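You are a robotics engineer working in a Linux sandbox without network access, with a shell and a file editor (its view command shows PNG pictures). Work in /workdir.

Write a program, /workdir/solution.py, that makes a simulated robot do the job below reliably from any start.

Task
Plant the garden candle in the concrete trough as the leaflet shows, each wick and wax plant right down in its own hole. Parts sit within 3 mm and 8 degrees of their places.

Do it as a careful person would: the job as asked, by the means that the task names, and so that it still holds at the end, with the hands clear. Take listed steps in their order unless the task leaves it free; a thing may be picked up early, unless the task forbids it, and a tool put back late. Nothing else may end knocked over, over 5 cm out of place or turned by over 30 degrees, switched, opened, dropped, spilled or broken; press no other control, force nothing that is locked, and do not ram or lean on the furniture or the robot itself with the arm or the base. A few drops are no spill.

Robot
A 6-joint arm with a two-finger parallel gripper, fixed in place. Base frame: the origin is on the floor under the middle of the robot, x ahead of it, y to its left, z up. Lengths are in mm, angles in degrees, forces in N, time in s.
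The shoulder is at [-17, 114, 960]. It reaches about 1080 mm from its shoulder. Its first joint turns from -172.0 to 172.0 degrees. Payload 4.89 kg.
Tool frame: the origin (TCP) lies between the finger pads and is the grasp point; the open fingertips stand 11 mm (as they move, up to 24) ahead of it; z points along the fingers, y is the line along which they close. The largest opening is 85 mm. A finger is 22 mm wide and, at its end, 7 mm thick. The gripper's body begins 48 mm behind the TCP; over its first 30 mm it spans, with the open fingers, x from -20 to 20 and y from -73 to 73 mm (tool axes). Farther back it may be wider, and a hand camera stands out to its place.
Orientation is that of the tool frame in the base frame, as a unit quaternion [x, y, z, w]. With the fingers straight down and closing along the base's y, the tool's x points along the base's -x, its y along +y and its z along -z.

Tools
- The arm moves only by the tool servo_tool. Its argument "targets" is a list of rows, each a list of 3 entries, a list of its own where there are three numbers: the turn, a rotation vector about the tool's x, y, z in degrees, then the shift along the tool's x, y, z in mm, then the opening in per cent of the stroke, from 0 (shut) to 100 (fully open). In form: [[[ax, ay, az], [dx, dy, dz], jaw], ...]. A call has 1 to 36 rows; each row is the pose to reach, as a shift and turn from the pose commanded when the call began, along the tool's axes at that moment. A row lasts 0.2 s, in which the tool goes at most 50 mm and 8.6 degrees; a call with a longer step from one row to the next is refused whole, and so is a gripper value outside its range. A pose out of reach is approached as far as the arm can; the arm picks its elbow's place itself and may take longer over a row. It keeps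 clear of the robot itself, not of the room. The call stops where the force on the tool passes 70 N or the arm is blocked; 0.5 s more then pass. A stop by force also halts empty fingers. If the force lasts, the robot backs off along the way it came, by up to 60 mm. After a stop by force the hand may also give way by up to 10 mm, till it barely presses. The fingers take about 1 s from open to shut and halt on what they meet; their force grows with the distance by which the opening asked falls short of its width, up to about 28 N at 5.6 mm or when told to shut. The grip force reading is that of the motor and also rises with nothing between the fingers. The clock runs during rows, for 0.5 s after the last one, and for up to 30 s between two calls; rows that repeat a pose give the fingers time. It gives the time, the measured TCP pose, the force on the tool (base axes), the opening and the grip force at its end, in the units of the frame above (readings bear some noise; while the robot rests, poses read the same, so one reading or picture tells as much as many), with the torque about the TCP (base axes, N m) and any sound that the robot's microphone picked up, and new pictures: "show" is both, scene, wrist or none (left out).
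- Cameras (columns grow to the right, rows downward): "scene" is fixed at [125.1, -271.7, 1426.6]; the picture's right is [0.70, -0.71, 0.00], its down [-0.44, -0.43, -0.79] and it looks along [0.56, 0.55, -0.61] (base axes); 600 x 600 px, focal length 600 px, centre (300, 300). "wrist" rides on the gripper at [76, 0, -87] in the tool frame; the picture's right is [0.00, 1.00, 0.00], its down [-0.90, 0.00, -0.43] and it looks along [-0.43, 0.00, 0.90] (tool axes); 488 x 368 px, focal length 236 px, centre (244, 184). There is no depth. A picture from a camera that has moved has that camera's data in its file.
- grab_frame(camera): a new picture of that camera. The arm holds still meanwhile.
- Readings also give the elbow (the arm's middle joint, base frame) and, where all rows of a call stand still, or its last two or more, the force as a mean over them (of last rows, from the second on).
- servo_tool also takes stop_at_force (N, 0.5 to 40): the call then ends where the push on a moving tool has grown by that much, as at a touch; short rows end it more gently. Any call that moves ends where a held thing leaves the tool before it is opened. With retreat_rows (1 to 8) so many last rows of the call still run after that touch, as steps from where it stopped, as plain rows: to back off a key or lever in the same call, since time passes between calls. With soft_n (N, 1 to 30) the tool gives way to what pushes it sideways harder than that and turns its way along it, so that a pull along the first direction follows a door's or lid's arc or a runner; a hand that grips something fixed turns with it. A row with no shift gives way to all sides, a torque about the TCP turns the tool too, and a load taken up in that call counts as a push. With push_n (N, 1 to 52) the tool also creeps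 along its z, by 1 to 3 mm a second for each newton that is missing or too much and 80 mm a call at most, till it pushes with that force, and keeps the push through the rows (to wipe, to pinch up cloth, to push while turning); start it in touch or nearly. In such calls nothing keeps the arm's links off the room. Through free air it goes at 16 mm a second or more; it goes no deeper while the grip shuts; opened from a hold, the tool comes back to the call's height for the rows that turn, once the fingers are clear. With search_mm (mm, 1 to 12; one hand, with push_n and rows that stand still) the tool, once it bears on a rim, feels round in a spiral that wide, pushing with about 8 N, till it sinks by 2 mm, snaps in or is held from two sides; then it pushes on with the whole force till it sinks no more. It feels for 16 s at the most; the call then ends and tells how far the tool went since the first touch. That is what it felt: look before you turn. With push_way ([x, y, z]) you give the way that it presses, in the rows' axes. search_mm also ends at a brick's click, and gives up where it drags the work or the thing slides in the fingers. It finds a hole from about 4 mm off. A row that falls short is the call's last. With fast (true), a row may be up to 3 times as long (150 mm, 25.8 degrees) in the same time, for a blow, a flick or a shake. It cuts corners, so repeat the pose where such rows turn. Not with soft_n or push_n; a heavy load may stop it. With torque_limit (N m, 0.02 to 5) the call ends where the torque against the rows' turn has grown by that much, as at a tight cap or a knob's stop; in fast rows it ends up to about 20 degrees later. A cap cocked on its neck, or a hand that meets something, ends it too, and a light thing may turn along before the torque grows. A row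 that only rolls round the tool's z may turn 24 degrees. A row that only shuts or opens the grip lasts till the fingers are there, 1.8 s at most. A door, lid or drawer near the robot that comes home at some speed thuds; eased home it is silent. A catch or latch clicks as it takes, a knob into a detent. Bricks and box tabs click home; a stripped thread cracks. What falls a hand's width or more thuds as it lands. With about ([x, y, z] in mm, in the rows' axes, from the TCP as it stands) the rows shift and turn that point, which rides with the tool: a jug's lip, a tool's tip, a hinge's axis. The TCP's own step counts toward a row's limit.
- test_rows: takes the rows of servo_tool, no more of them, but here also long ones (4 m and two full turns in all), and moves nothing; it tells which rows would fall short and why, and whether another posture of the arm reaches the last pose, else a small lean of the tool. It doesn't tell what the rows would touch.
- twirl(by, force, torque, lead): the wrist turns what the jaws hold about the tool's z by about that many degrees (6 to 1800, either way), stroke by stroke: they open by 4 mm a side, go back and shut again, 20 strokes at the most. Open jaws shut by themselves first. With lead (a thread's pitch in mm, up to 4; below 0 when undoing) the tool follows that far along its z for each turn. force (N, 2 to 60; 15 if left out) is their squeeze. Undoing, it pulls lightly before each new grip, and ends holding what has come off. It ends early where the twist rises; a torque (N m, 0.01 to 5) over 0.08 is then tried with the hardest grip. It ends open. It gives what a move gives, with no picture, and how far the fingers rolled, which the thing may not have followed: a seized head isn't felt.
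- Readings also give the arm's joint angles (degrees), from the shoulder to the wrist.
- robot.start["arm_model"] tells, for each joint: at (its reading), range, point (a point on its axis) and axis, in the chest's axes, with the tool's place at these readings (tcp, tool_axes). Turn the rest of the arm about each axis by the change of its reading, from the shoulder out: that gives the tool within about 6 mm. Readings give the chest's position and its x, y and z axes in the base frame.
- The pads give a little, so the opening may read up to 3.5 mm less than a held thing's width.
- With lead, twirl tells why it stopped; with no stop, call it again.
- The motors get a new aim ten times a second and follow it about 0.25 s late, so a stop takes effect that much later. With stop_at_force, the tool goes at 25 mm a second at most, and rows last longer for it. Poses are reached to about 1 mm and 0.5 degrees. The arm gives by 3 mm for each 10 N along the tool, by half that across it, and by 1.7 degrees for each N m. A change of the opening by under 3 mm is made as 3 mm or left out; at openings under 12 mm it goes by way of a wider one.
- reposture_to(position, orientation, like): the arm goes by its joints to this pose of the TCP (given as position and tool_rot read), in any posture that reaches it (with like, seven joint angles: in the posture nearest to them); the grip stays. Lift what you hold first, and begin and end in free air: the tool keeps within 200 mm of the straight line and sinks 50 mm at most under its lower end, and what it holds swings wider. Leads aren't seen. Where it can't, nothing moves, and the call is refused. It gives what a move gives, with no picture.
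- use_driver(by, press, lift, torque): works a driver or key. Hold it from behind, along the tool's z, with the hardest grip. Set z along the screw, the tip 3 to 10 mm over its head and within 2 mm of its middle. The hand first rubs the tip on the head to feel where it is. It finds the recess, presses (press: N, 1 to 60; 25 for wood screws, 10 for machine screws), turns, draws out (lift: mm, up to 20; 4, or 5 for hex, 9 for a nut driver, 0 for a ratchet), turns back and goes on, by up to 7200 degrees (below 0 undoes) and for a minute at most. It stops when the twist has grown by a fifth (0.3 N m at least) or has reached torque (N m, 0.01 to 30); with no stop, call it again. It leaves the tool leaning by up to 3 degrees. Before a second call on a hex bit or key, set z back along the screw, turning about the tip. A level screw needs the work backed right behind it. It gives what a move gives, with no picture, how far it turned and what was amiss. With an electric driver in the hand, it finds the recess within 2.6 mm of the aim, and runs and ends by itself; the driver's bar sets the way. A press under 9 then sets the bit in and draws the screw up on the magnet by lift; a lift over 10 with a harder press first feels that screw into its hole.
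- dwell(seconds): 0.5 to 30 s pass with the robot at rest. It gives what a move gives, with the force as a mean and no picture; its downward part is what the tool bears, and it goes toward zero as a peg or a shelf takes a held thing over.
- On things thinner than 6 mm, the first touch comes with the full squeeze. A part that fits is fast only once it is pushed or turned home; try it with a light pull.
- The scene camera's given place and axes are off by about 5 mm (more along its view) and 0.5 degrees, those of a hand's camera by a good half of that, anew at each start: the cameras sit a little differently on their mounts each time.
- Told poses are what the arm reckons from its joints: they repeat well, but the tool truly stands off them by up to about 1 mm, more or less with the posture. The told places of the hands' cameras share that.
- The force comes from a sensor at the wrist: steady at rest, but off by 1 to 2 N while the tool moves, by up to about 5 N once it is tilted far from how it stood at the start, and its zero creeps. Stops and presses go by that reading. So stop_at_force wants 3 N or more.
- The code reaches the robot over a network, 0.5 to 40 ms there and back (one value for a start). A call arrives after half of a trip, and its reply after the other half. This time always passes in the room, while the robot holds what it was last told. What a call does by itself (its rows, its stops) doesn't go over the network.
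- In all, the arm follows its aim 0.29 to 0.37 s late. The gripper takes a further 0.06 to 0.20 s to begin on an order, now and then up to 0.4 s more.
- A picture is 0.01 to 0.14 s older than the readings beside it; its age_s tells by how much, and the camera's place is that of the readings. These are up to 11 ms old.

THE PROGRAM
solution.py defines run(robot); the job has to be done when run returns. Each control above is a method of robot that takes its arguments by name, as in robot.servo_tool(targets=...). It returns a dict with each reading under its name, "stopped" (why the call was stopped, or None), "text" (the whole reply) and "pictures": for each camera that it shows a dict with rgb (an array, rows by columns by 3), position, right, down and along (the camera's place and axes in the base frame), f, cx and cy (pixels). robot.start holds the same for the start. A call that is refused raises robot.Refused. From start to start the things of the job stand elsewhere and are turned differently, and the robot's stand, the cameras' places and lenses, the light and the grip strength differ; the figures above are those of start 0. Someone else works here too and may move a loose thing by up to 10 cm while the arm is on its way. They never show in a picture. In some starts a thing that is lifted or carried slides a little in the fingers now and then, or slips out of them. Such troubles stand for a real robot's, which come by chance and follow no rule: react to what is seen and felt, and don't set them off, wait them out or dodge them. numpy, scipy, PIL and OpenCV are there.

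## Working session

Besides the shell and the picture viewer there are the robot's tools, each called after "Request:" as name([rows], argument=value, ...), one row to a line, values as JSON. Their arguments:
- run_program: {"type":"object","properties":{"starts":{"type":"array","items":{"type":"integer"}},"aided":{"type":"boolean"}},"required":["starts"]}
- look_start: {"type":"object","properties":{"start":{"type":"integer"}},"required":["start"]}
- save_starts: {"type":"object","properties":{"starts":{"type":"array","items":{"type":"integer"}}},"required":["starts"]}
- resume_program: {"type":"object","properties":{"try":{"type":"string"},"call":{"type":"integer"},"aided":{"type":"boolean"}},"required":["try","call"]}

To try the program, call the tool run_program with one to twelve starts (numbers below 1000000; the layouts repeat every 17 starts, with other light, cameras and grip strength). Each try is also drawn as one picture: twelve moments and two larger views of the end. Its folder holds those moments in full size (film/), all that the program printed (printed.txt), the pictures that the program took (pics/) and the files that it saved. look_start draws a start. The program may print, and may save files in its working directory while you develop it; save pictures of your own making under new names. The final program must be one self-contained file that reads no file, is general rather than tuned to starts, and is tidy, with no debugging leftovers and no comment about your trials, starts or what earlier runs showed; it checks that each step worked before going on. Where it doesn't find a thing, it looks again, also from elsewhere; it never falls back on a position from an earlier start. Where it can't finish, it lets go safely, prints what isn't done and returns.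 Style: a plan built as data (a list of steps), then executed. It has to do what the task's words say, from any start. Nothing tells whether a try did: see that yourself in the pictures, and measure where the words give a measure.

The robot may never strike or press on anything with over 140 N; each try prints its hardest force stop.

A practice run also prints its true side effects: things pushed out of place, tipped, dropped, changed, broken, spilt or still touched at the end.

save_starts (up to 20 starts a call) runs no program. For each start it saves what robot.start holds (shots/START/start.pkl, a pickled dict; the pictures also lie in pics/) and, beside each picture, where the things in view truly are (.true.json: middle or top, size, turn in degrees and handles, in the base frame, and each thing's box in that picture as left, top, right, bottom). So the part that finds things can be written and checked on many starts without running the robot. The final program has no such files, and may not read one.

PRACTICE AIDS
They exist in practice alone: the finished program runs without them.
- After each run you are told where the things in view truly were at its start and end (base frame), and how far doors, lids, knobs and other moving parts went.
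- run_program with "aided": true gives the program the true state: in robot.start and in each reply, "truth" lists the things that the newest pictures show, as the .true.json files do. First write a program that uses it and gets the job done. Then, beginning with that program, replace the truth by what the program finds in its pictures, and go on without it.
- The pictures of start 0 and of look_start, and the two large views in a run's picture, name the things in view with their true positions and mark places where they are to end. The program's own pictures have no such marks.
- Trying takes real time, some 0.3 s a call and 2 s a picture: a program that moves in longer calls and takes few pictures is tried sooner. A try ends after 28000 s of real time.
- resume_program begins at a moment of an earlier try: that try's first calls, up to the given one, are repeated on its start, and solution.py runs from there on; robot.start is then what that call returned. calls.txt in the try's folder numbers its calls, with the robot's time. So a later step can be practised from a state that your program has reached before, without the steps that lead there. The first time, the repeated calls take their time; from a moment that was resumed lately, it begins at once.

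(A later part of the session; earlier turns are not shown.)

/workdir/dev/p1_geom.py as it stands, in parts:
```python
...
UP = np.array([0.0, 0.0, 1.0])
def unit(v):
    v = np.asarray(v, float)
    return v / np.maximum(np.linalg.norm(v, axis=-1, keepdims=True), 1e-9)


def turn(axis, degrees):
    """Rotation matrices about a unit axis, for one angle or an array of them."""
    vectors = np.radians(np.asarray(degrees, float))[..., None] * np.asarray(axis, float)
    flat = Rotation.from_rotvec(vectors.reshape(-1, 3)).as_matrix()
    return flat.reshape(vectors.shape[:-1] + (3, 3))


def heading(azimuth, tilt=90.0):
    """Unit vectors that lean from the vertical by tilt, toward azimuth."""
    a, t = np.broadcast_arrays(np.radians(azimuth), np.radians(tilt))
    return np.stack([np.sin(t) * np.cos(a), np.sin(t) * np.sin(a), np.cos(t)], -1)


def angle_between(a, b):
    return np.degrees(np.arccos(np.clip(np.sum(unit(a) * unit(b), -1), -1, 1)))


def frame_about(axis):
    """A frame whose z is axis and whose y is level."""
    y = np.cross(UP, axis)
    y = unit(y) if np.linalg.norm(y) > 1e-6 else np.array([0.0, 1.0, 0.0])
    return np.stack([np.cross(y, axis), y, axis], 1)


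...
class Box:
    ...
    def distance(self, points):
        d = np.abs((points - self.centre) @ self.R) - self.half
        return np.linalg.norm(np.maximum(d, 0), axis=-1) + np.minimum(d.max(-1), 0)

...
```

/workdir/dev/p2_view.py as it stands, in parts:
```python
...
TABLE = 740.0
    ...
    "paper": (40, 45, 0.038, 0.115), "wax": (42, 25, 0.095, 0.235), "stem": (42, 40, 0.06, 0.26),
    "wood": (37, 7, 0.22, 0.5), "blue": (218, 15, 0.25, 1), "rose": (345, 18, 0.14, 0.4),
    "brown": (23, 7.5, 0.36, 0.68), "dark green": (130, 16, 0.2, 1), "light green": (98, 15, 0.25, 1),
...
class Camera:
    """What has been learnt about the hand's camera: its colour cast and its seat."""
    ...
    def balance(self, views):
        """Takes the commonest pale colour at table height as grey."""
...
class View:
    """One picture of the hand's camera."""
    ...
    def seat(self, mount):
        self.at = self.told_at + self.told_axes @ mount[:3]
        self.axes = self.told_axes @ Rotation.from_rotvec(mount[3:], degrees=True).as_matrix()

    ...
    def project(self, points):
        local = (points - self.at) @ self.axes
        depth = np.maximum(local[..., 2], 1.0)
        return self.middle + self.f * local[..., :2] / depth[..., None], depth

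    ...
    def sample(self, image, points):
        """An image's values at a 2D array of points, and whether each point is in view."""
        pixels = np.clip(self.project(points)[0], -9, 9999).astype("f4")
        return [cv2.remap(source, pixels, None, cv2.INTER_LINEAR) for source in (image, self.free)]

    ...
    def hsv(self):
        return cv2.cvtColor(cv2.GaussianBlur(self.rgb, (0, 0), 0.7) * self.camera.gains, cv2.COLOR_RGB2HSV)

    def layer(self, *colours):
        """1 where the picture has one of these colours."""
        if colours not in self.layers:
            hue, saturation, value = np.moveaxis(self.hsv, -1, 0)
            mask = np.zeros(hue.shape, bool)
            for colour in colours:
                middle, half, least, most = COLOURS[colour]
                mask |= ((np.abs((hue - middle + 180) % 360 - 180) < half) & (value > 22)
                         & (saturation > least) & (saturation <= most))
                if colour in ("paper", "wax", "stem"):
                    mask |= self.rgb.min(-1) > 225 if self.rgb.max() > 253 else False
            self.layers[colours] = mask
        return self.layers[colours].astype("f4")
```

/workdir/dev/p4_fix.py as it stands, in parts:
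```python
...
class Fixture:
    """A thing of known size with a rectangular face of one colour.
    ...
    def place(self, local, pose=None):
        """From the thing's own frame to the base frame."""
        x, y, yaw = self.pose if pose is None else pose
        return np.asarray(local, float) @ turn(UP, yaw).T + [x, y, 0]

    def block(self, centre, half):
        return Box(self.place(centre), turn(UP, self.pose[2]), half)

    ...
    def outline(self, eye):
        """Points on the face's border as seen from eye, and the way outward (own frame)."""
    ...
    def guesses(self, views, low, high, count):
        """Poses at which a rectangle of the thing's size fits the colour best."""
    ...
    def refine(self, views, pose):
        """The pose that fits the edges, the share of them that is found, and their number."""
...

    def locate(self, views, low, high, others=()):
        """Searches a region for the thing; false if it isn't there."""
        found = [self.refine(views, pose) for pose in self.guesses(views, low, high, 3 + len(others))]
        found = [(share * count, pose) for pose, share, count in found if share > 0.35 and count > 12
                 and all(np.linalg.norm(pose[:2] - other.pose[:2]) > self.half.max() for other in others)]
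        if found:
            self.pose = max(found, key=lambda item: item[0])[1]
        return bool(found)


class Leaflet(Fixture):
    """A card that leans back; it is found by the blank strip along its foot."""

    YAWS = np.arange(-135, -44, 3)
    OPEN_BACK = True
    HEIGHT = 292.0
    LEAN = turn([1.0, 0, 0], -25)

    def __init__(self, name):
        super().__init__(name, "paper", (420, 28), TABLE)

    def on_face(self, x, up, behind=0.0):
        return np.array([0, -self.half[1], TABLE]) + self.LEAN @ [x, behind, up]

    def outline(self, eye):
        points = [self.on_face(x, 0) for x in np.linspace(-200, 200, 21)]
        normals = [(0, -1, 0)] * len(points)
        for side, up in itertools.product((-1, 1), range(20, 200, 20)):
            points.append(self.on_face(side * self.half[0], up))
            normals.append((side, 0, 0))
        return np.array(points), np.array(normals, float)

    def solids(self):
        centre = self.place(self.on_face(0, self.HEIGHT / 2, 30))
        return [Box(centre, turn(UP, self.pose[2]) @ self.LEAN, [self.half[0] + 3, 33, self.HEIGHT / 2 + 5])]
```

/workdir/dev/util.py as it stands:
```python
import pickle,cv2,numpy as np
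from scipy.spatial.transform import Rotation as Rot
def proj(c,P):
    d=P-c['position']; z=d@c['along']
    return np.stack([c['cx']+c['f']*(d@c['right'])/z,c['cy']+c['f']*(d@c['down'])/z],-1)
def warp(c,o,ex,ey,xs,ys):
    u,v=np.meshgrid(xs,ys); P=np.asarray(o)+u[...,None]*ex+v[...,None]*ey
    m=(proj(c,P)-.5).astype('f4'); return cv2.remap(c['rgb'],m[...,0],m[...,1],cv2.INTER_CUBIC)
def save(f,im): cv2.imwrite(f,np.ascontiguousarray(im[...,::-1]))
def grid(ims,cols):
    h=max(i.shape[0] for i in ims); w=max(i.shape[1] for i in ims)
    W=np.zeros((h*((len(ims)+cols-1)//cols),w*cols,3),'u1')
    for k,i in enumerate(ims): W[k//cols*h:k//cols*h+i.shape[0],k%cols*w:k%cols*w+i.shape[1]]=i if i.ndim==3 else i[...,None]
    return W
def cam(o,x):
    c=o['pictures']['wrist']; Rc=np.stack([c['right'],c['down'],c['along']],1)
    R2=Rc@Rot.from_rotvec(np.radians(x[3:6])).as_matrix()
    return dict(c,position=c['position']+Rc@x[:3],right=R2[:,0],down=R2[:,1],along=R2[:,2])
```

View /tmp/a.png

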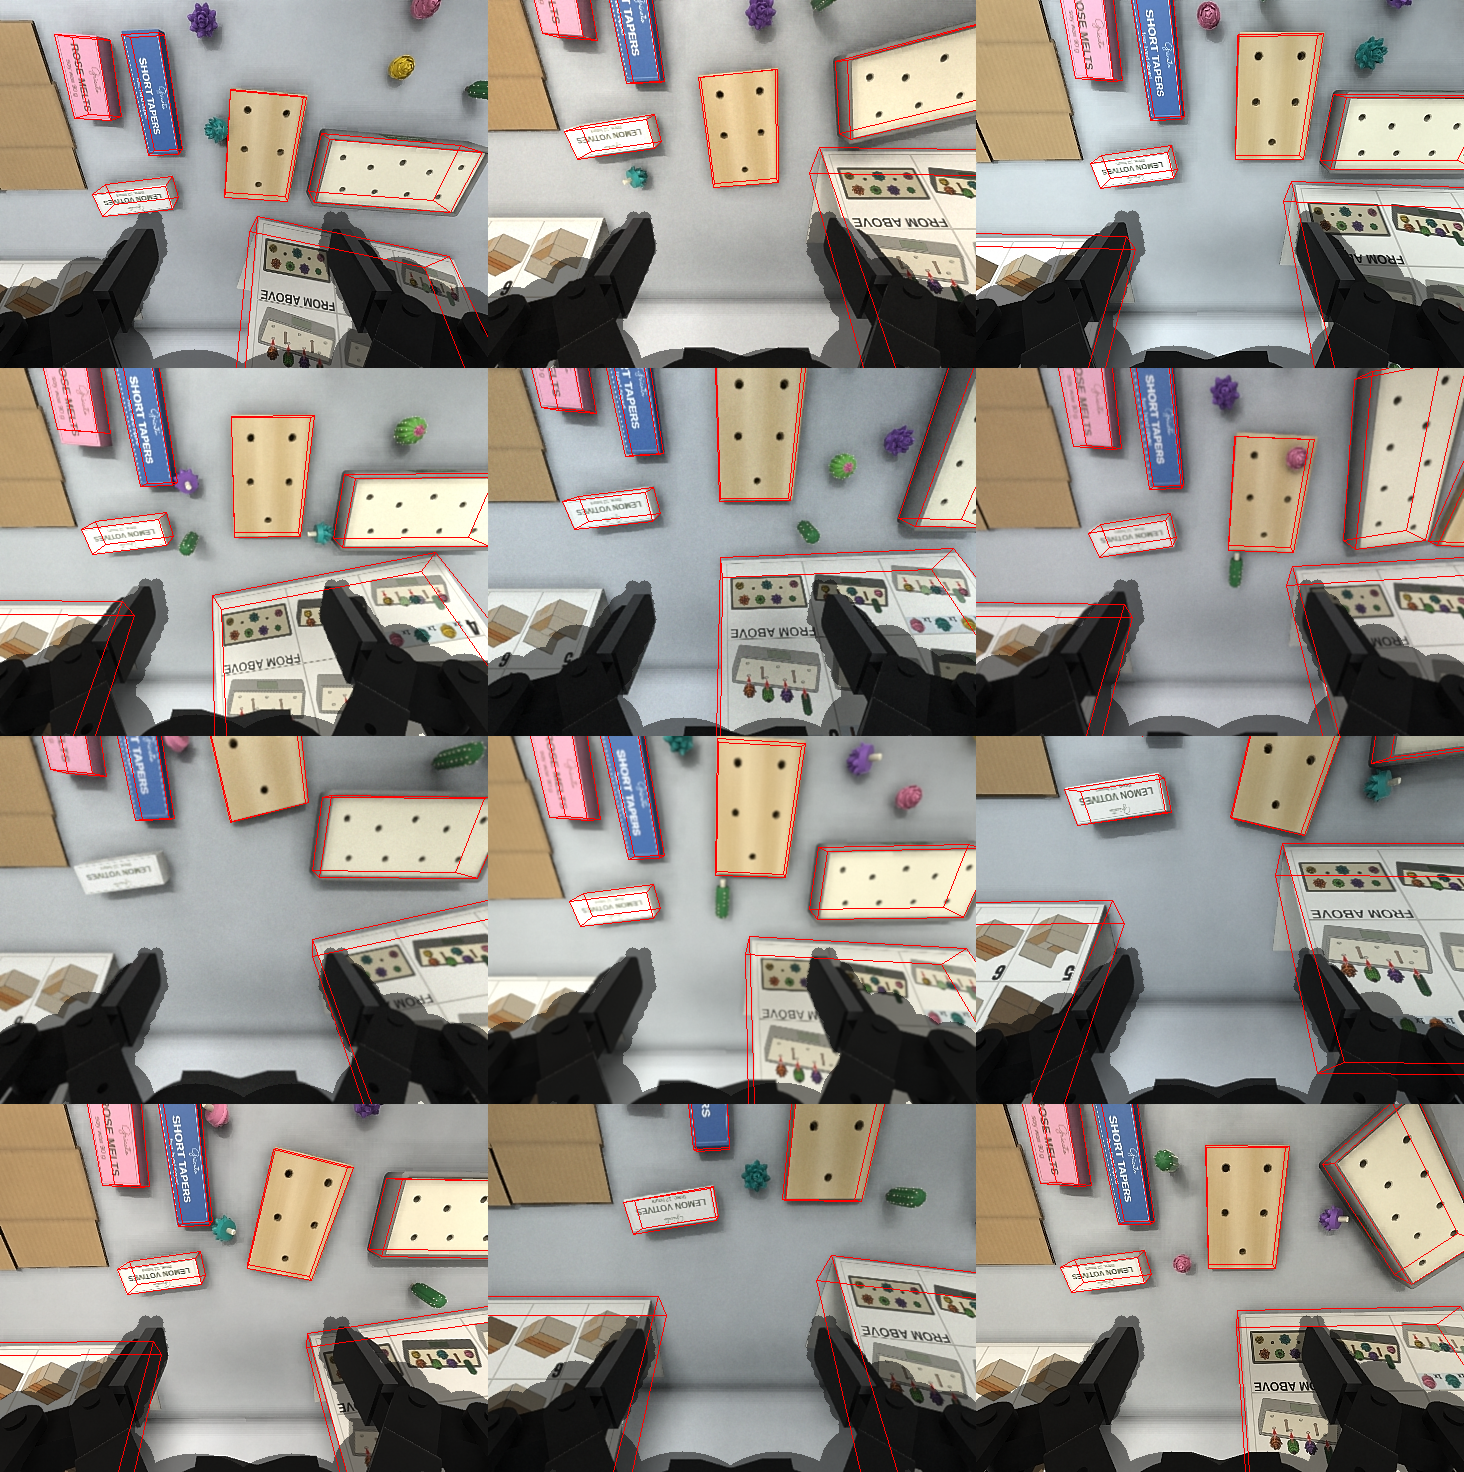

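```bash
cd /workdir && python - <<'E'
s=open('dev/p2_view.py').read()
s=s.replace("mask |= self.rgb.min(-1) > 225 if self.rgb.max() > 253 else False","mask |= (self.rgb[..., :2].min(-1) > 251) & (saturation < most)")
s=s.replace('"rose": (345, 18, 0.14, 0.4)','"rose": (342, 24, 0.12, 0.4)')
open('dev/p2_view.py','w').write(s)
s=open('dev/p4_fix.py').read()
a=s.index('    def locate(self'); b=s.index('class Leaflet')
s=s[:a]+'''    def locate(self, views, low, high, others):
        """Searches a region for the thing, beside the others; false if it isn't there."""
        taken = [solid for other in others if other is not self for solid in other.solids()]
        found = []
        for guess in self.guesses(views, low, high, 8):
            if all(solid.distance(np.r_[guess[:2], TABLE + 10]) > 10 for solid in taken):
                pose, share, count = self.refine(views, guess)
                if share > 0.35 and count > 12:
                    found.append((share * count, pose))
        if found:
            self.pose = max(found, key=lambda item: item[0])[1]
        return bool(found)


'''+s[b:]
s+='''

class Trough(Fixture):
    """The concrete trough. Its own x runs to the right as seen from the label, which is at -y."""

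    WAX = 781.0
    RIM = 786.0
    MOUTH = 780.3
    DEPTH = 13.0

    def __init__(self, holes):
        super().__init__("trough", "wax", (238, 108), self.WAX, self.RIM)
        self.holes = np.array([(x, y, self.MOUTH) for x, y in holes])

    def solids(self):
        mid = (TABLE + self.RIM) / 2
        body = self.block([0, 0, (TABLE + self.WAX) / 2], [125, 60, (self.WAX - TABLE) / 2])
        return ([body] + [self.block([0, y, mid], [125, 3, mid - TABLE]) for y in (-57, 57)]
                + [self.block([x, 0, mid], [3, 60, mid - TABLE]) for x in (-122, 122)])

    def hole(self, spot):
        return self.place([*spot, self.WAX])

    @staticmethod
    def dark_disc(view, point):
        """The middle of the empty hole that a view shows near point, or None."""
        if angle_between(view.at - point, UP) > 52:
            return None
        u, v = np.meshgrid(*[np.arange(-18, 18.1, 0.4)] * 2)
        points = point + np.stack([u, v, 0 * u], -1)
        grey, seen = view.sample(view.rgb.mean(-1), points)
        wax = view.sample(view.layer("wax"), points)[0] * seen
        ground = cv2.morphologyEx(grey, cv2.MORPH_CLOSE, cv2.getStructuringElement(cv2.MORPH_ELLIPSE, (35, 35)))
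        dark = np.clip((0.8 - grey / np.maximum(ground, 1)) / 0.25, 0, 1)
        middle = np.zeros(2)
        for radius in (10, 8, 6.5, 6.5):
            away = np.hypot(u - middle[0], v - middle[1])
            weight = dark * (away < radius)
            if weight.sum() < 60:
                return None
            middle = np.array([(weight * u).sum(), (weight * v).sum()]) / weight.sum()
        ring = (away > 7) & (away < 9)
        width = 0.8 * np.sqrt(weight.sum() / np.pi)
        if 6.5 < width < 10.5 and wax[ring].mean() > 0.85 and dark[ring].mean() < 0.05:
            return point + [*middle, 0]
        return None

    def sightings(self, views, pose):
        """Rows of view, hole (own frame) and where that view shows it."""
        found = [(view, hole, self.dark_disc(view, self.place(hole, pose)))
                 for view in views for hole in self.holes]
        return [row for row in found if row[2] is not None]

    def locate(self, views, low, high, others):
        before = self.pose
        if not super().locate(views, low, high, others):
            return False
        both = [self.pose, self.pose + [0, 0, 180]]
        if before is None:
            self.pose = max(both, key=lambda pose: len(self.sightings(views, pose)))
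        else:
            self.pose = max(both, key=lambda pose: np.cos(np.radians(pose[2] - before[2])))
        return True

    def settle(self, views):
        """Corrects the pose by the empty holes; tells how many were seen."""
        rows = self.sightings(views, self.pose)
        if rows:
            holes, seen = np.array([row[1] for row in rows]), np.array([row[2] for row in rows])
            start = self.pose

            def misfit(pose):
                return np.r_[(self.place(holes, pose) - seen)[:, :2].ravel(), (pose - start) * [0.02, 0.02, 0.5]]

            self.pose = least_squares(misfit, start, loss="soft_l1", f_scale=0.4).x
        return len(rows)

    def calibrate(self, views, camera):
        """Finds how the camera sits on its mount from the holes; tells the misfit in pixels."""
        for _ in range(3):
            rows = [(view, hole, view.project(point)[0]) for view, hole, point in self.sightings(views, self.pose)]
            if len(rows) < 12:
                return np.inf

            def misfit(x):
                for view in views:
                    view.seat(x[:6])
                errors = [view.project(self.place(hole, x[6:]))[0] - pixel for view, hole, pixel in rows]
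                return np.r_[np.ravel(errors), x[:3] / 8, x[3:6] / 1.2]

            x = least_squares(misfit, np.r_[camera.mount, self.pose], loss="soft_l1", f_scale=0.4).x
            error = np.sqrt(np.mean(misfit(x) ** 2))
            camera.mount, self.pose = x[:6], x[6:]
        return error


def table_edges(views):
    """The x of the table's front edge, where grey begins, and the y of its dark left edge."""
    x, y = np.meshgrid(np.arange(280.0, 1000, 2), np.arange(0.0, 950, 2))
    points = np.stack([x, y, np.full(x.shape, TABLE)], -1)
    grey, count, groove, grooves = np.zeros((4,) + x.shape)
    for view in views:
        pale, seen = view.sample((view.hsv[..., 1] < 0.07).astype("f4"), points)
        grey += pale * seen
        count += seen
        light = np.log(view.sample(view.hsv[..., 2], points)[0] + 5)
        whole = np.minimum(np.roll(seen, 10, 0), np.roll(seen, -10, 0)) * pale > 0.9
        groove += whole * (np.minimum(np.roll(light, 10, 0), np.roll(light, -10, 0)) - light)
        grooves += whole
    near = y[:, 0] < 650
    share = grey[near].sum(0) / np.maximum(count[near].sum(0), 1)
    front = x[0, np.argmax(np.convolve(share, [1] * 10 + [-1] * 10, "same")[15:-15]) + 15]
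    top = (x[0] > front + 20) & (x[0] < front + 420)
    depth = groove[:, top].sum(1) / (grooves[:, top].sum(1) + 100)
    return front, y[np.argmax(depth * (y[:, 0] > 600)), 0]
'''
open('dev/p4_fix.py','w').write(s)
E
cat > dev/t_cal.py <<'E'
import sys,time; sys.path.insert(0,'dev')
from util import *
exec(''.join(open(f'dev/{f}.py').read() for f in ('p0_head','p1_geom','p2_view','p4_fix')))
np.set_printoptions(linewidth=200,suppress=True,precision=2)
H=[(-80.7,26.7),(-27.2,26.7),(27.2,26.7),(80.7,26.7),(-93.8,-26.8),(0,-26.8),(93.8,-26.8),(-47.4,-14.7),(47.4,-14.7)]
D=[]
for s in [5,0,2,3,7,8,9,10,11,12,13,16]:
    L=pickle.load(open(f'runs/008_start{s}/log.pkl' if s!=5 else 'runs/006_start5/log.pkl','rb')); C=Camera()
    O=[o for o in L if o.get('tag') in('survey','trough') and o['pictures']] if s!=5 else [o for o in L[1:12] if o['pictures']]
    V=[View(o,C) for o in O]; C.balance(V[:6])
    T={t['name']:t for o in O for t in o['truth'] if 'size' in t}; t=T['concrete candle trough']; b=T.get('blue taper box',t)['centre']
    tr=Trough(H); tr.locate(V,(300,-600),(1150,850),[]); t0=time.time(); e=tr.calibrate(V,C)
    rows=tr.sightings(V,tr.pose)
    print(s,len(V),len(rows),round(e,2),C.mount,tr.pose-[*t['centre'][:2],t['yaw']],round(time.time()-t0,1),np.array(table_edges(V[:6]))-[b[0]-148,b[1]+900])
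    D.append((V,[(v,int(np.abs(tr.holes-h).sum(1).argmin()),v.project(p)[0]) for v,h,p in rows],np.r_[C.mount,tr.pose]))
def pat(h): return np.array([(-h[0],h[2]),(-h[1],h[2]),(h[1],h[2]),(h[0],h[2]),(-h[3],h[4]),(0,h[4]),(h[3],h[4]),(-h[5],h[6]),(h[5],h[6])])
def res(x):
    P=np.c_[pat(x),np.full(9,x[7])]; r=[]
    for k,(V,rows,_) in enumerate(D):
        y=x[8+9*k:17+9*k]; W=tr.place(P,y[6:]); pr={}
        for v in V: v.seat(y[:6]); pr[v]=v.project(W)[0]
        r+=[np.ravel([pr[v][i]-px for v,i,px in rows]),y[:3]/8,y[3:6]/1.2]
    return np.concatenate(r+[[x[2]+x[4]]])
f=least_squares(res,np.r_[80.7,27.2,26.7,93.8,-26.8,47.4,-14.7,780.3,np.concatenate([d[2] for d in D])],loss='soft_l1',f_scale=.4,max_nfev=12)
print(f.x[:8],f.fun.std()); print(f.x[8:].reshape(-1,9)[:,:6].mean(0),f.x[8:].reshape(-1,9)[:,:6].std(0))
E
python dev/t_cal.py
```

```text
5 10 75 0.66 [ 1.77  2.11  3.82  0.16 -0.16  0.21] [  0.27  -0.02 360.4 ] 1.6 [ 0. 14.]
0 9 57 0.36 [ 0.65 -1.75  4.07  0.07 -0.16  0.14] [  0.48   0.51 359.87] 1.1 [ 0. 12.]
2 9 64 0.51 [-4.16  3.13  4.95  0.    0.04  0.14] [  0.02  -0.27 359.52] 1.5 [ 0. 12.]
3 9 60 0.5 [ 3.63  1.71  2.93  0.28 -0.12 -0.02] [  0.29  -0.13 359.72] 1.4 [ 0. 12.]
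7 9 59 0.45 [ 3.34  2.9   1.24  0.11 -0.08  0.12] [  0.88  -0.16 360.41] 1.3 [ 2. 14.]
8 9 61 0.36 [-3.81 -0.53  2.45  0.26  0.18 -0.14] [ 0.11 -1.06 -0.05] 1.5 [ 0. 14.]
9 9 64 0.58 [ 1.68  1.53  8.32  0.22 -0.   -0.16] [ -0.2    0.18 360.51] 1.4 [ 2. 14.]
10 9 55 0.41 [ 1.85  3.21 -0.79  0.04 -0.15  0.14] [  0.6   -0.46 360.37] 1.4 [ 2. 14.]
11 9 52 0.42 [ 3.95  2.64  1.31  0.42 -0.01  0.21] [  0.49   0.28 359.78] 1.4 [ 2. 14.]
12 9 54 0.5 [0.97 3.67 2.34 0.42 0.26 0.22] [-1.74 -0.31 -0.55] 1.5 [-2. 12.]
13 9 59 0.47 [-3.19  0.88  2.08  0.18 -0.09  0.54] [  0.29  -0.8  360.03] 1.5 [ 0. 14.]
16 9 65 0.38 [-0.62  0.27  0.46  0.19  0.17 -0.07] [-0.73  0.2   0.28] 1.5 [ 0. 12.]
[ 79.91  26.96  26.45  92.89 -26.45  46.92 -14.47 781.3 ] 0.23928840391565429
[ 0.54  0.96  2.79  0.06 -0.02  0.11] [2.76 1.69 2.26 0.14 0.15 0.18]
```

```bash
cd /workdir && cat start0/pics/000_wrist.json | head -c 700; echo; python - <<'E'
s=open('dev/t_cal.py').read()
s=s[:s.index('def res(x)')]+'''
pickle.dump([([(v.told_at,v.told_axes,v.f,v.middle) for v in V],[(V.index(v),i,px) for v,i,px in rows],x) for V,rows,x in D],open('/tmp/D.pkl','wb'))
'''
s=s.replace("    print(s,len","    0 and print(s,len")
exec(s)
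E
cat > dev/t_cal2.py <<'E'
import sys; sys.path.insert(0,'dev')
from util import *
exec(''.join(open(f'dev/{f}.py').read() for f in ('p0_head','p1_geom')))
np.set_printoptions(linewidth=200,suppress=True,precision=2)
D=pickle.load(open('/tmp/D.pkl','rb'))
def pat(h): return np.array([(-h[0],h[2]),(-h[1],h[2]),(h[1],h[2]),(h[0],h[2]),(-h[3],-h[2]),(0,-h[2]),(h[3],-h[2]),(-h[4],h[5]),(h[4],h[5])])
A=[(np.array([V[r[0]][0] for r in rows]),np.array([V[r[0]][1] for r in rows]),np.array([r[1] for r in rows]),np.array([r[2] for r in rows]),V[0][2],V[0][3]) for V,rows,_ in D]
def res(x,w):
    P=np.c_[pat(x),np.full(9,x[6])]; r=[]
    for k,(at,ax,i,px,f,mid) in enumerate(A):
        y=x[9+10*k:19+10*k]; W=P@turn(UP,y[8]).T+[y[6],y[7],0]
        l=np.einsum('ni,nij->nj',W[i]-at-ax@y[:3],ax@Rot.from_rotvec(y[3:6],degrees=True).as_matrix()); u=l[:,:2]/l[:,2:]
        u=u*(1+x[8]/100*(u*u).sum(1,keepdims=True))
        r+=[(mid+f*(1+x[7]/100+y[9]/100)*u-px).ravel(),y[:3]/10,y[3:6]/1.2,[y[9]*w[2]]]
    return np.concatenate(r+[x[7:9]*w[:2],[(x[6]-780.5)*w[3]]])
for w in ([99,99,99,0],[0,99,99,0],[0,0,99,0],[0,0,.1,0],[0,99,99,99],[99,99,99,99]):
    f=least_squares(res,np.r_[80.7,27.2,26.7,93.8,47.4,-14.7,780.3,0,0,np.concatenate([np.r_[d[2],0] for d in D])],loss='soft_l1',f_scale=.4,max_nfev=25,args=(np.array(w),))
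    Y=f.x[9:].reshape(-1,10); print(w,f.x[:9],round(f.cost,1),Y[:,[0,1,2,3,4,5]].mean(0),Y[:,[0,1,2,9]].std(0))
E
python dev/t_cal2.py
```

```text
{"position": [337.6, 402.0, 1100.7], "right": [-0.0017, 1.0, -0.0008], "down": [0.9031, 0.0019, 0.4294], "along": [0.4294, -0.0001, -0.9031], "f": 236.1, "cx": 244.0, "cy": 184.0, "age_s": 0.041}
[99, 99, 99, 0] [ 79.91  26.96  26.45  92.89  46.92 -14.47 781.3    0.     0.  ] 33.9 [ 0.54  0.97  2.79  0.06 -0.02  0.11] [2.76 1.69 2.26 0.  ]
[0, 99, 99, 0] [ 79.96  26.98  26.48  92.98  46.95 -14.48 781.27   0.18   0.  ] 33.4 [ 0.55  0.92  2.2   0.05 -0.02  0.11] [2.77 1.7  2.27 0.  ]
[0, 0, 99, 0] [ 79.96  26.98  26.48  92.98  46.95 -14.48 781.27   0.18   0.  ] 33.4 [ 0.55  0.92  2.2   0.05 -0.02  0.11] [2.77 1.7  2.27 0.  ]
[0, 0, 0.1, 0] [ 79.97  26.98  26.48  92.97  46.95 -14.48 781.28   0.18   0.  ] 32.8 [ 0.55  0.92  2.19  0.05 -0.02  0.11] [2.76 1.67 2.17 0.14]
[0, 99, 99, 99] [ 80.01  26.98  26.48  93.01  46.96 -14.48 780.51   0.34   0.  ] 47.3 [ 0.55  1.33  2.39  0.13 -0.02  0.11] [2.81 1.68 2.28 0.  ]
[99, 99, 99, 99] [ 79.91  26.95  26.43  92.85  46.9  -14.46 780.51   0.     0.  ] 49.0 [ 0.53  1.43  3.55  0.15 -0.02  0.11] [2.8  1.67 2.28 0.  ]
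```

```bash
cd /workdir && sed -i 's/    MOUTH = 780.3\n//' dev/p4_fix.py && python - <<'E'
s=open('dev/p4_fix.py').read()
s=s.replace("    MOUTH = 780.3\n    DEPTH = 13.0\n","").replace("self.MOUTH","self.WAX")
open('dev/p4_fix.py','w').write(s)
E
cat > dev/p5_part.py <<'E'


# ---------------------------------------------------------------- wicks and wax plants

STEM, STEM_RADIUS = 13.0, 3.8
AROUND = heading(np.arange(0, 360, 22.5))


class Shape:
    """A body of revolution, given as (height above the foot, radius) rows."""

    def __init__(self, rows):
        self.rows = np.array(rows, float)
        self.points = np.concatenate([radius * AROUND + z * UP for z, radius in self.rows])
        self.radius, self.top = self.rows[:, 1].max(), self.rows[-1, 0]
        corners = np.vstack([[self.rows[0, 0], 0], self.rows, [self.top, 0]])
        self.normals = unit(np.diff(corners, axis=0) @ [[0, 1], [-1, 0]])
        self.offsets = np.sum(self.normals * corners[1:], 1)

    def distance(self, local):
        """For points given as (height, distance from the axis)."""
        return (local @ self.normals.T - self.offsets).max(-1)


class Part:
    """A wick or a plant. foot is the end that goes into the hole; axis points away from it."""

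    STALK = Shape([(0, STEM_RADIUS), (STEM, STEM_RADIUS)])

    def __init__(self, name, colour, outline, hull, holds, spot):
        self.name, self.colour, self.holds, self.spot = name, colour, holds, spot
        self.outline, self.hull = Shape(outline), Shape(hull)
        self.has_stem = self.hull.rows[0, 0] > 0
        self.points = np.concatenate([self.hull.points, self.STALK.points])
        self.middle = (self.outline.rows[0, 0] + self.outline.top) / 2
        self.reach = self.hull.top / 2 + 10
        self.foot = self.axis = None
        self.planted = False

    @property
    def centre(self):
        return self.foot + self.middle * self.axis

    def distance(self, points):
        along = (points - self.foot) @ self.axis
        across = np.linalg.norm(points - self.foot - along[..., None] * self.axis, axis=-1)
        local = np.stack([along, across], -1)
        return np.minimum(self.hull.distance(local), self.STALK.distance(local))

    def guesses(self, views, solids, decoys):
        """Places where several views agree on a spot of the part's colour and size, best first."""
        spots, points = [], []
        for view in views:
            size = self.outline.radius * view.f * -view.axes[2, 2] / (view.at[2] - TABLE - 20)
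            layer = view.layer(self.colour) * view.free
            spot = cv2.GaussianBlur(layer, (0, 0), 0.45 * size) - 1.2 * cv2.GaussianBlur(layer, (0, 0), 1.6 * size)
            spots.append(spot)
            peaks = np.argwhere((spot > 0.15) & (spot >= cv2.dilate(spot, np.ones((5, 5)))))
            rays = view.rays(peaks[:, ::-1])
            rays = rays[rays[:, 2] < -0.3]
            for z in np.arange(TABLE + min(self.outline.radius, 11), TABLE + 85, 3):
                points.append(view.at + rays * (z - view.at[2]) / rays[:, 2:])
        points = np.concatenate(points)
        if not len(points):
            return
        total, count = np.zeros((2, len(points)))
        for view, spot in zip(views, spots):
            value, seen = (a[0] for a in view.sample(spot, points[None, :30000]))
            rays, ranges = unit(points - view.at), np.linalg.norm(points - view.at, axis=1)
            for solid in solids:
                seen *= solid.entry(view.at, rays) > ranges
            for decoy in decoys:
                value *= np.where(np.isfinite(decoy.entry(view.at, rays)), 0.3, 1)
            total += seen * (np.maximum(value, 0) - 0.1)
            count += seen
        scores = total / (count + 0.7) - 0.0006 * (points[:, 2] - TABLE)
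        while scores.max() > 0.03:
            best = points[scores.argmax()]
            yield best
            scores[np.linalg.norm(points - best, axis=1) < 30] = 0


class Sighting:
    """Cut-outs of several views round a part, to compare with its outline."""

    CELLS = 52
    WAYS = np.radians(np.arange(0, 360, 15))

    def __init__(self, part, views, centre, axis, solids, decoys):
        self.part = part
        self.cell = 2 * part.reach / self.CELLS + 0.2
        fine = (np.arange(2 * self.CELLS) - self.CELLS + 0.5) * self.cell / 2
        fine = np.stack(np.meshgrid(fine, fine), -1).astype("f4")
        self.grid = self.shrink(fine)
        rows = [self.cut(view, fine, centre, axis, solids, decoys) for view in views]
        self.eyes, self.frames, self.body, self.stem, self.weight, self.plain = map(np.array, zip(*rows))
        self.ranges = np.linalg.norm(self.eyes - centre, axis=1)

    def shrink(self, image):
        small = cv2.resize(image, (self.CELLS, self.CELLS), interpolation=cv2.INTER_AREA)
        return small.reshape(self.CELLS ** 2, *image.shape[2:])

    def cut(self, view, fine, centre, axis, solids, decoys):
        part = self.part
        frame = frame_about(unit(centre - view.at))
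        points = centre + fine @ frame[:, :2].T
        body, seen = view.sample(view.layer(part.colour), points)
        others = view.sample(view.layer(*(c for c in PLANT_COLOURS if c != part.colour)), points)[0]
        pale = view.sample(view.layer("stem"), points)[0]
        pale = cv2.morphologyEx(pale, cv2.MORPH_OPEN, np.ones((4, 4)))
        body, weight = self.shrink(body), self.shrink(seen * (1 - others))
        rays = unit(centre + self.grid @ frame[:, :2].T - view.at)
        depth = np.linalg.norm(centre - view.at)
        if axis is not None:
            slant, toward = rays @ axis, centre - view.at
            along = (rays @ toward * slant - toward @ axis) / np.maximum(1 - slant ** 2, 0.02)
            depth = rays @ toward + slant * np.clip(along, -part.middle, part.outline.top - part.middle)
        plain = np.ones(len(rays))
        for solid in solids:
            entry = solid.entry(view.at, rays)
            weight = weight * (entry > depth - 2)
            plain *= ~np.isfinite(entry) | (solid.centre[2] + solid.half[2] < TABLE + 30)
        for decoy in decoys:
            weight = weight * (1 - body * np.isfinite(decoy.entry(view.at, rays)))
        return view.at, frame, body, self.shrink(pale), weight, plain

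    def cover(self, shape, foot, axis):
        """How far each cell of each cut-out is covered by the shape."""
        points = foot + np.concatenate([np.outer([0, shape.top], axis), shape.points @ frame_about(axis).T])
        local = (points - self.eyes[:, None]) @ self.frames
        flat = (self.ranges[:, None, None] * local[..., :2] / local[..., 2:]).astype("f4")
        run = flat[:, 1] - flat[:, 0]
        angles = np.arctan2(run[:, 1], run[:, 0])[:, None] + self.WAYS
        ways = np.stack([np.cos(angles), np.sin(angles)], -1).astype("f4")
        support = (ways @ flat[:, 2:].transpose(0, 2, 1)).max(-1, keepdims=True)
        outside = (ways @ self.grid.T - support).max(1)
        return np.clip(0.5 - outside / (1.6 * self.cell), 0, 1)

    def draw(self, centre, axis):
        foot = centre - self.part.middle * axis
        body = self.cover(self.part.outline, foot, axis)
        if not self.part.has_stem:
            return body, 0 * body
        stem = self.cover(Part.STALK, foot, axis)
        facing = unit(self.eyes - foot - STEM * axis) @ axis
        front = np.clip(0.5 - facing / 0.1, 0, 1)[:, None]
        return body * (1 - front * stem), stem * (1 - (1 - front) * body)

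    def misfit(self, centre, axis):
        body, stem = self.draw(centre, axis)
        pale = np.maximum(self.plain, body) * self.part.has_stem
        return np.concatenate([(body - self.body) * self.weight, (stem - self.stem) * self.weight * pale], 1).ravel()

    def overlaps(self, centre, axis):
        """For each view, how well outline and colour agree (0 to 1), and how much of the outline is seen."""
        body = self.draw(centre, axis)[0]
        near = self.cover(Shape(self.part.outline.rows + [0, 5]), centre - self.part.middle * axis, axis)
        both = (np.minimum(body, self.body) * self.weight).sum(1)
        either = (np.maximum(body, self.body * near) * self.weight).sum(1)
        return both / (either + 1), (body * self.weight).sum(1) / (body.sum(1) + 1)

    def fit(self, centre, axis, turning=True):
        """The nearest pose that fits best, and its cost."""
        frame = frame_about(axis)
        stiffness = np.array([0.03] * 3 + [0.02 if turning else 99] * 2)

        def pose(x):
            return centre + x[:3], unit(frame @ [x[3] / 25, x[4] / 25, 1])

        def misfit(x):
            return np.r_[self.misfit(*pose(x)), stiffness * x]

        x, errors = np.zeros(5), misfit(np.zeros(5))
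        for _ in range(14):
            J = np.stack([misfit(x + d) - errors for d in 0.4 * np.eye(5)], 1) / 0.4
            step = -np.linalg.solve(J.T @ J, J.T @ errors)
            tries = [(x + k * step, misfit(x + k * step)) for k in (1, 2.5, 6)]
            better, new = min(tries, key=lambda item: item[1] @ item[1])
            if new @ new > errors @ errors - 0.02:
                break
            x, errors = better, new
        return *pose(x), errors @ errors

    def search(self, centre):
        """The pose that fits best, whichever way the part points."""
        centre = self.fit(centre, UP, turning=False)[0]
        k = np.arange(140)
        axes = heading(137.508 * k, np.degrees(np.arccos(1 - (2 * k + 1) / len(k))))
        axes = axes if self.part.has_stem else axes[:len(k) // 2]
        costs = np.array([np.sum(self.misfit(centre, axis) ** 2) for axis in axes])
        fits = []
        for _ in range(3):
            axis = axes[costs.argmin()]
            fits.append(self.fit(centre, axis))
            costs[angle_between(axes, axis) < 40] = np.inf
        leaning, upright = min(fits, key=lambda fit: fit[2]), self.fit(centre, UP, turning=False)
        return upright if upright[2] < 1.12 * leaning[2] or leaning[1][2] > 0.97 else leaning
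E
cat > dev/x_off.py <<'E'
import sys,time; sys.path.insert(0,'dev')
from util import *
exec(''.join(open(f'dev/{f}.py').read() for f in ('p0_head','p1_geom','p2_view','p4_fix','p5_part')))
np.set_printoptions(linewidth=200,suppress=True,precision=1)
H=[(-80,26.5),(-27,26.5),(27,26.5),(80,26.5),(-93,-26.5),(0,-26.5),(93,-26.5),(-47,-14.5),(47,-14.5)]
def ros(R): return [(13,.82*R),(19,R),(27,R),(39,.38*R)]
HULL=dict(wick=[(0,4),(52,4)],tall=[(13,10),(19,12),(60,12),(71,5)],round=[(13,13),(20,17),(32,17),(48,6)],purple=ros(19),orange=ros(19),teal=ros(20),pink=ros(17),yellow=ros(17))
COL=dict(wick='brown',tall='dark green',round='light green')
try: OUT=pickle.load(open('/tmp/out.pkl','rb'))
except: OUT=HULL
def mk(n): return Part(n,COL.get(n,n),OUT[n],HULL[n],None,None)
def load(s):
    L=pickle.load(open(f'runs/008_start{s}/log.pkl' if s!=5 else 'runs/006_start5/log.pkl','rb')); C=Camera()
    O=[o for o in L[1:] if o['pictures']]
    for o in O: o['view']=View(o,C)
    V=[o['view'] for o in O if o.get('tag') in('survey','trough')] if s!=5 else [o['view'] for o in O[:11]]
    if s==15: V=V[:6]
    C.balance(V[:6]); tr=Trough(H); tr.locate(V,(300,-600),(1150,850),[]); tr.calibrate(V,C)
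    for o in O: o['view'].seat(C.mount)
    F=[tr]
    for f in [Leaflet('leaflet'),Fixture('board','wood',(112,176),760),Fixture('board','wood',(112,176),760),Fixture('blue','blue',(165,48),766),Fixture('pink','rose',(105,52),774),Fixture('white','paper',(125,44),780)]:
        if f.locate(V[:6] if s!=5 else V,(300,-600),(1150,850),F): F.append(f)
    return O,F
def show(S,c,a):
    b,st=S.draw(c,a); n=S.CELLS
    im=np.stack([S.body,b,np.maximum(S.stem,st*.6)],-1)*(.35+.65*S.weight[...,None])+.15*(1-S.weight[...,None])
    return [cv2.resize((np.clip(i,0,1).reshape(n,n,3)*255).astype('u1'),None,fx=2,fy=2,interpolation=cv2.INTER_NEAREST) for i in im]
E
cat > dev/t_prof.py <<'E'
exec(open('dev/x_off.py').read())
O,F=load(5); solids=[b for f in F for b in f.solids()]
print([f.name for f in F],sorted(set(o.get('tag','') for o in O)))
ims=[]; out={}
for n in HULL:
    t=[t for o in O for t in o['truth'] if n in t['name'] and ('wax' in t['name'] or 'wick' in t['name'])][0]
    p=mk(n); foot=np.r_[t['centre'][:2],t['foot_top_z'][0]]; c=foot+p.middle*UP
    V=[o['view'] for o in O if np.linalg.norm(o['view'].at-c)<(260 if n!='wick' else 380) and o['view'].sample(o['view'].free,c[None,None])[1][0,0]>.9]
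    S=Sighting(p,V,c,UP,solids,[]); c2,_,cost=S.fit(c,UP,False); rows=np.array(HULL[n],float)
    def res(x):
        p.outline=Shape(rows+np.r_[0,x[2:]].reshape(-1,2)); return np.r_[S.misfit(np.r_[c2[:2]+x[:2],c[2]],UP),.5*x[2:]]
    f=least_squares(lambda x:res(x-10),np.full(2+rows.size-1,10.),diff_step=.03,max_nfev=30); x=f.x-10; res(x); c3=np.r_[c2[:2]+x[:2],c[2]]
    print(n,t['tilt'],len(V),c2-c,round(cost),round(2*f.cost),p.outline.rows.round(1).tolist(),S.overlaps(c3,UP)[0].round(2).tolist()); out[n]=p.outline.rows.round(1).tolist()
    i=show(S,c3,UP)[:12]; ims+=i+[0*i[0]]*(12-len(i))
save('/tmp/a.png',grid(ims,12)); pickle.dump(out,open('/tmp/out5.pkl','wb'))
E
rm -f /tmp/out.pkl; python dev/t_prof.py
```

```text
['trough', 'leaflet', 'board', 'board', 'blue', 'pink', 'white'] ['', 'orange', 'pink', 'purple', 'round', 'tall', 'teal', 'trough', 'yellow']
wick 0 20 [ 0.1  0.3 -0.3] 362 291 [[0.0, 2.9], [52.4, 3.3]] [0.68, 0.55, 0.69, 0.69, 0.61, 0.67, 0.62, 0.68, 0.77, 0.74, 0.54, 0.63, 0.52, 0.63, 0.74, 0.78, 0.71, 0.69, 0.68, 0.52]
tall 0 10 [0.3 0.  0.9] 797 596 [[13.0, 7.8], [18.9, 9.5], [63.7, 10.3], [70.0, 7.0]] [0.9, 0.83, 0.84, 0.83, 0.86, 0.84, 0.84, 0.84, 0.83, 0.82]
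round 0 14 [ 0.3 -0.1  1.2] 814 715 [[13.0, 11.7], [19.9, 15.9], [36.0, 16.0], [46.4, 6.9]] [0.83, 0.91, 0.92, 0.9, 0.91, 0.92, 0.92, 0.93, 0.9, 0.89, 0.92, 0.92, 0.93, 0.89]
purple 0 17 [ 0.8 -0.3  1.3] 1337 694 [[13.0, 13.9], [25.2, 17.0], [27.9, 17.2], [41.4, 4.9]] [0.9, 0.9, 0.93, 0.85, 0.91, 0.85, 0.9, 0.91, 0.9, 0.91, 0.91, 0.9, 0.92, 0.9, 0.89, 0.88, 0.9]
orange 0 18 [0.8 0.7 1. ] 1984 831 [[13.0, 12.6], [25.6, 16.7], [32.9, 12.8], [41.4, 4.5]] [0.84, 0.89, 0.9, 0.88, 0.9, 0.89, 0.88, 0.89, 0.88, 0.88, 0.9, 0.84, 0.92, 0.81, 0.87, 0.88, 0.87, 0.84]
teal 0 17 [ 0.9 -0.6  1. ] 1903 1179 [[13.0, 14.5], [25.4, 17.9], [28.3, 17.7], [41.5, 4.9]] [0.9, 0.88, 0.9, 0.85, 0.9, 0.88, 0.89, 0.9, 0.89, 0.89, 0.91, 0.89, 0.9, 0.92, 0.9, 0.9, 0.91]
pink 0 17 [1.5 0.3 0. ] 2313 1195 [[13.0, 12.5], [20.4, 13.9], [27.0, 14.7], [38.6, 4.6]] [0.94, 0.92, 0.88, 0.95, 0.9, 0.94, 0.95, 0.95, 0.96, 0.93, 0.95, 0.96, 0.95, 0.94, 0.94, 0.95, 0.95]
yellow 0 18 [ 1.3  1.5 -0.1] 2001 338 [[13.0, 11.5], [19.6, 13.0], [26.8, 14.3], [38.4, 5.1]] [0.95, 0.95, 0.95, 0.93, 0.94, 0.93, 0.94, 0.94, 0.96, 0.93, 0.92, 0.96, 0.89, 0.92, 0.95, 0.92, 0.95, 0.95]
```

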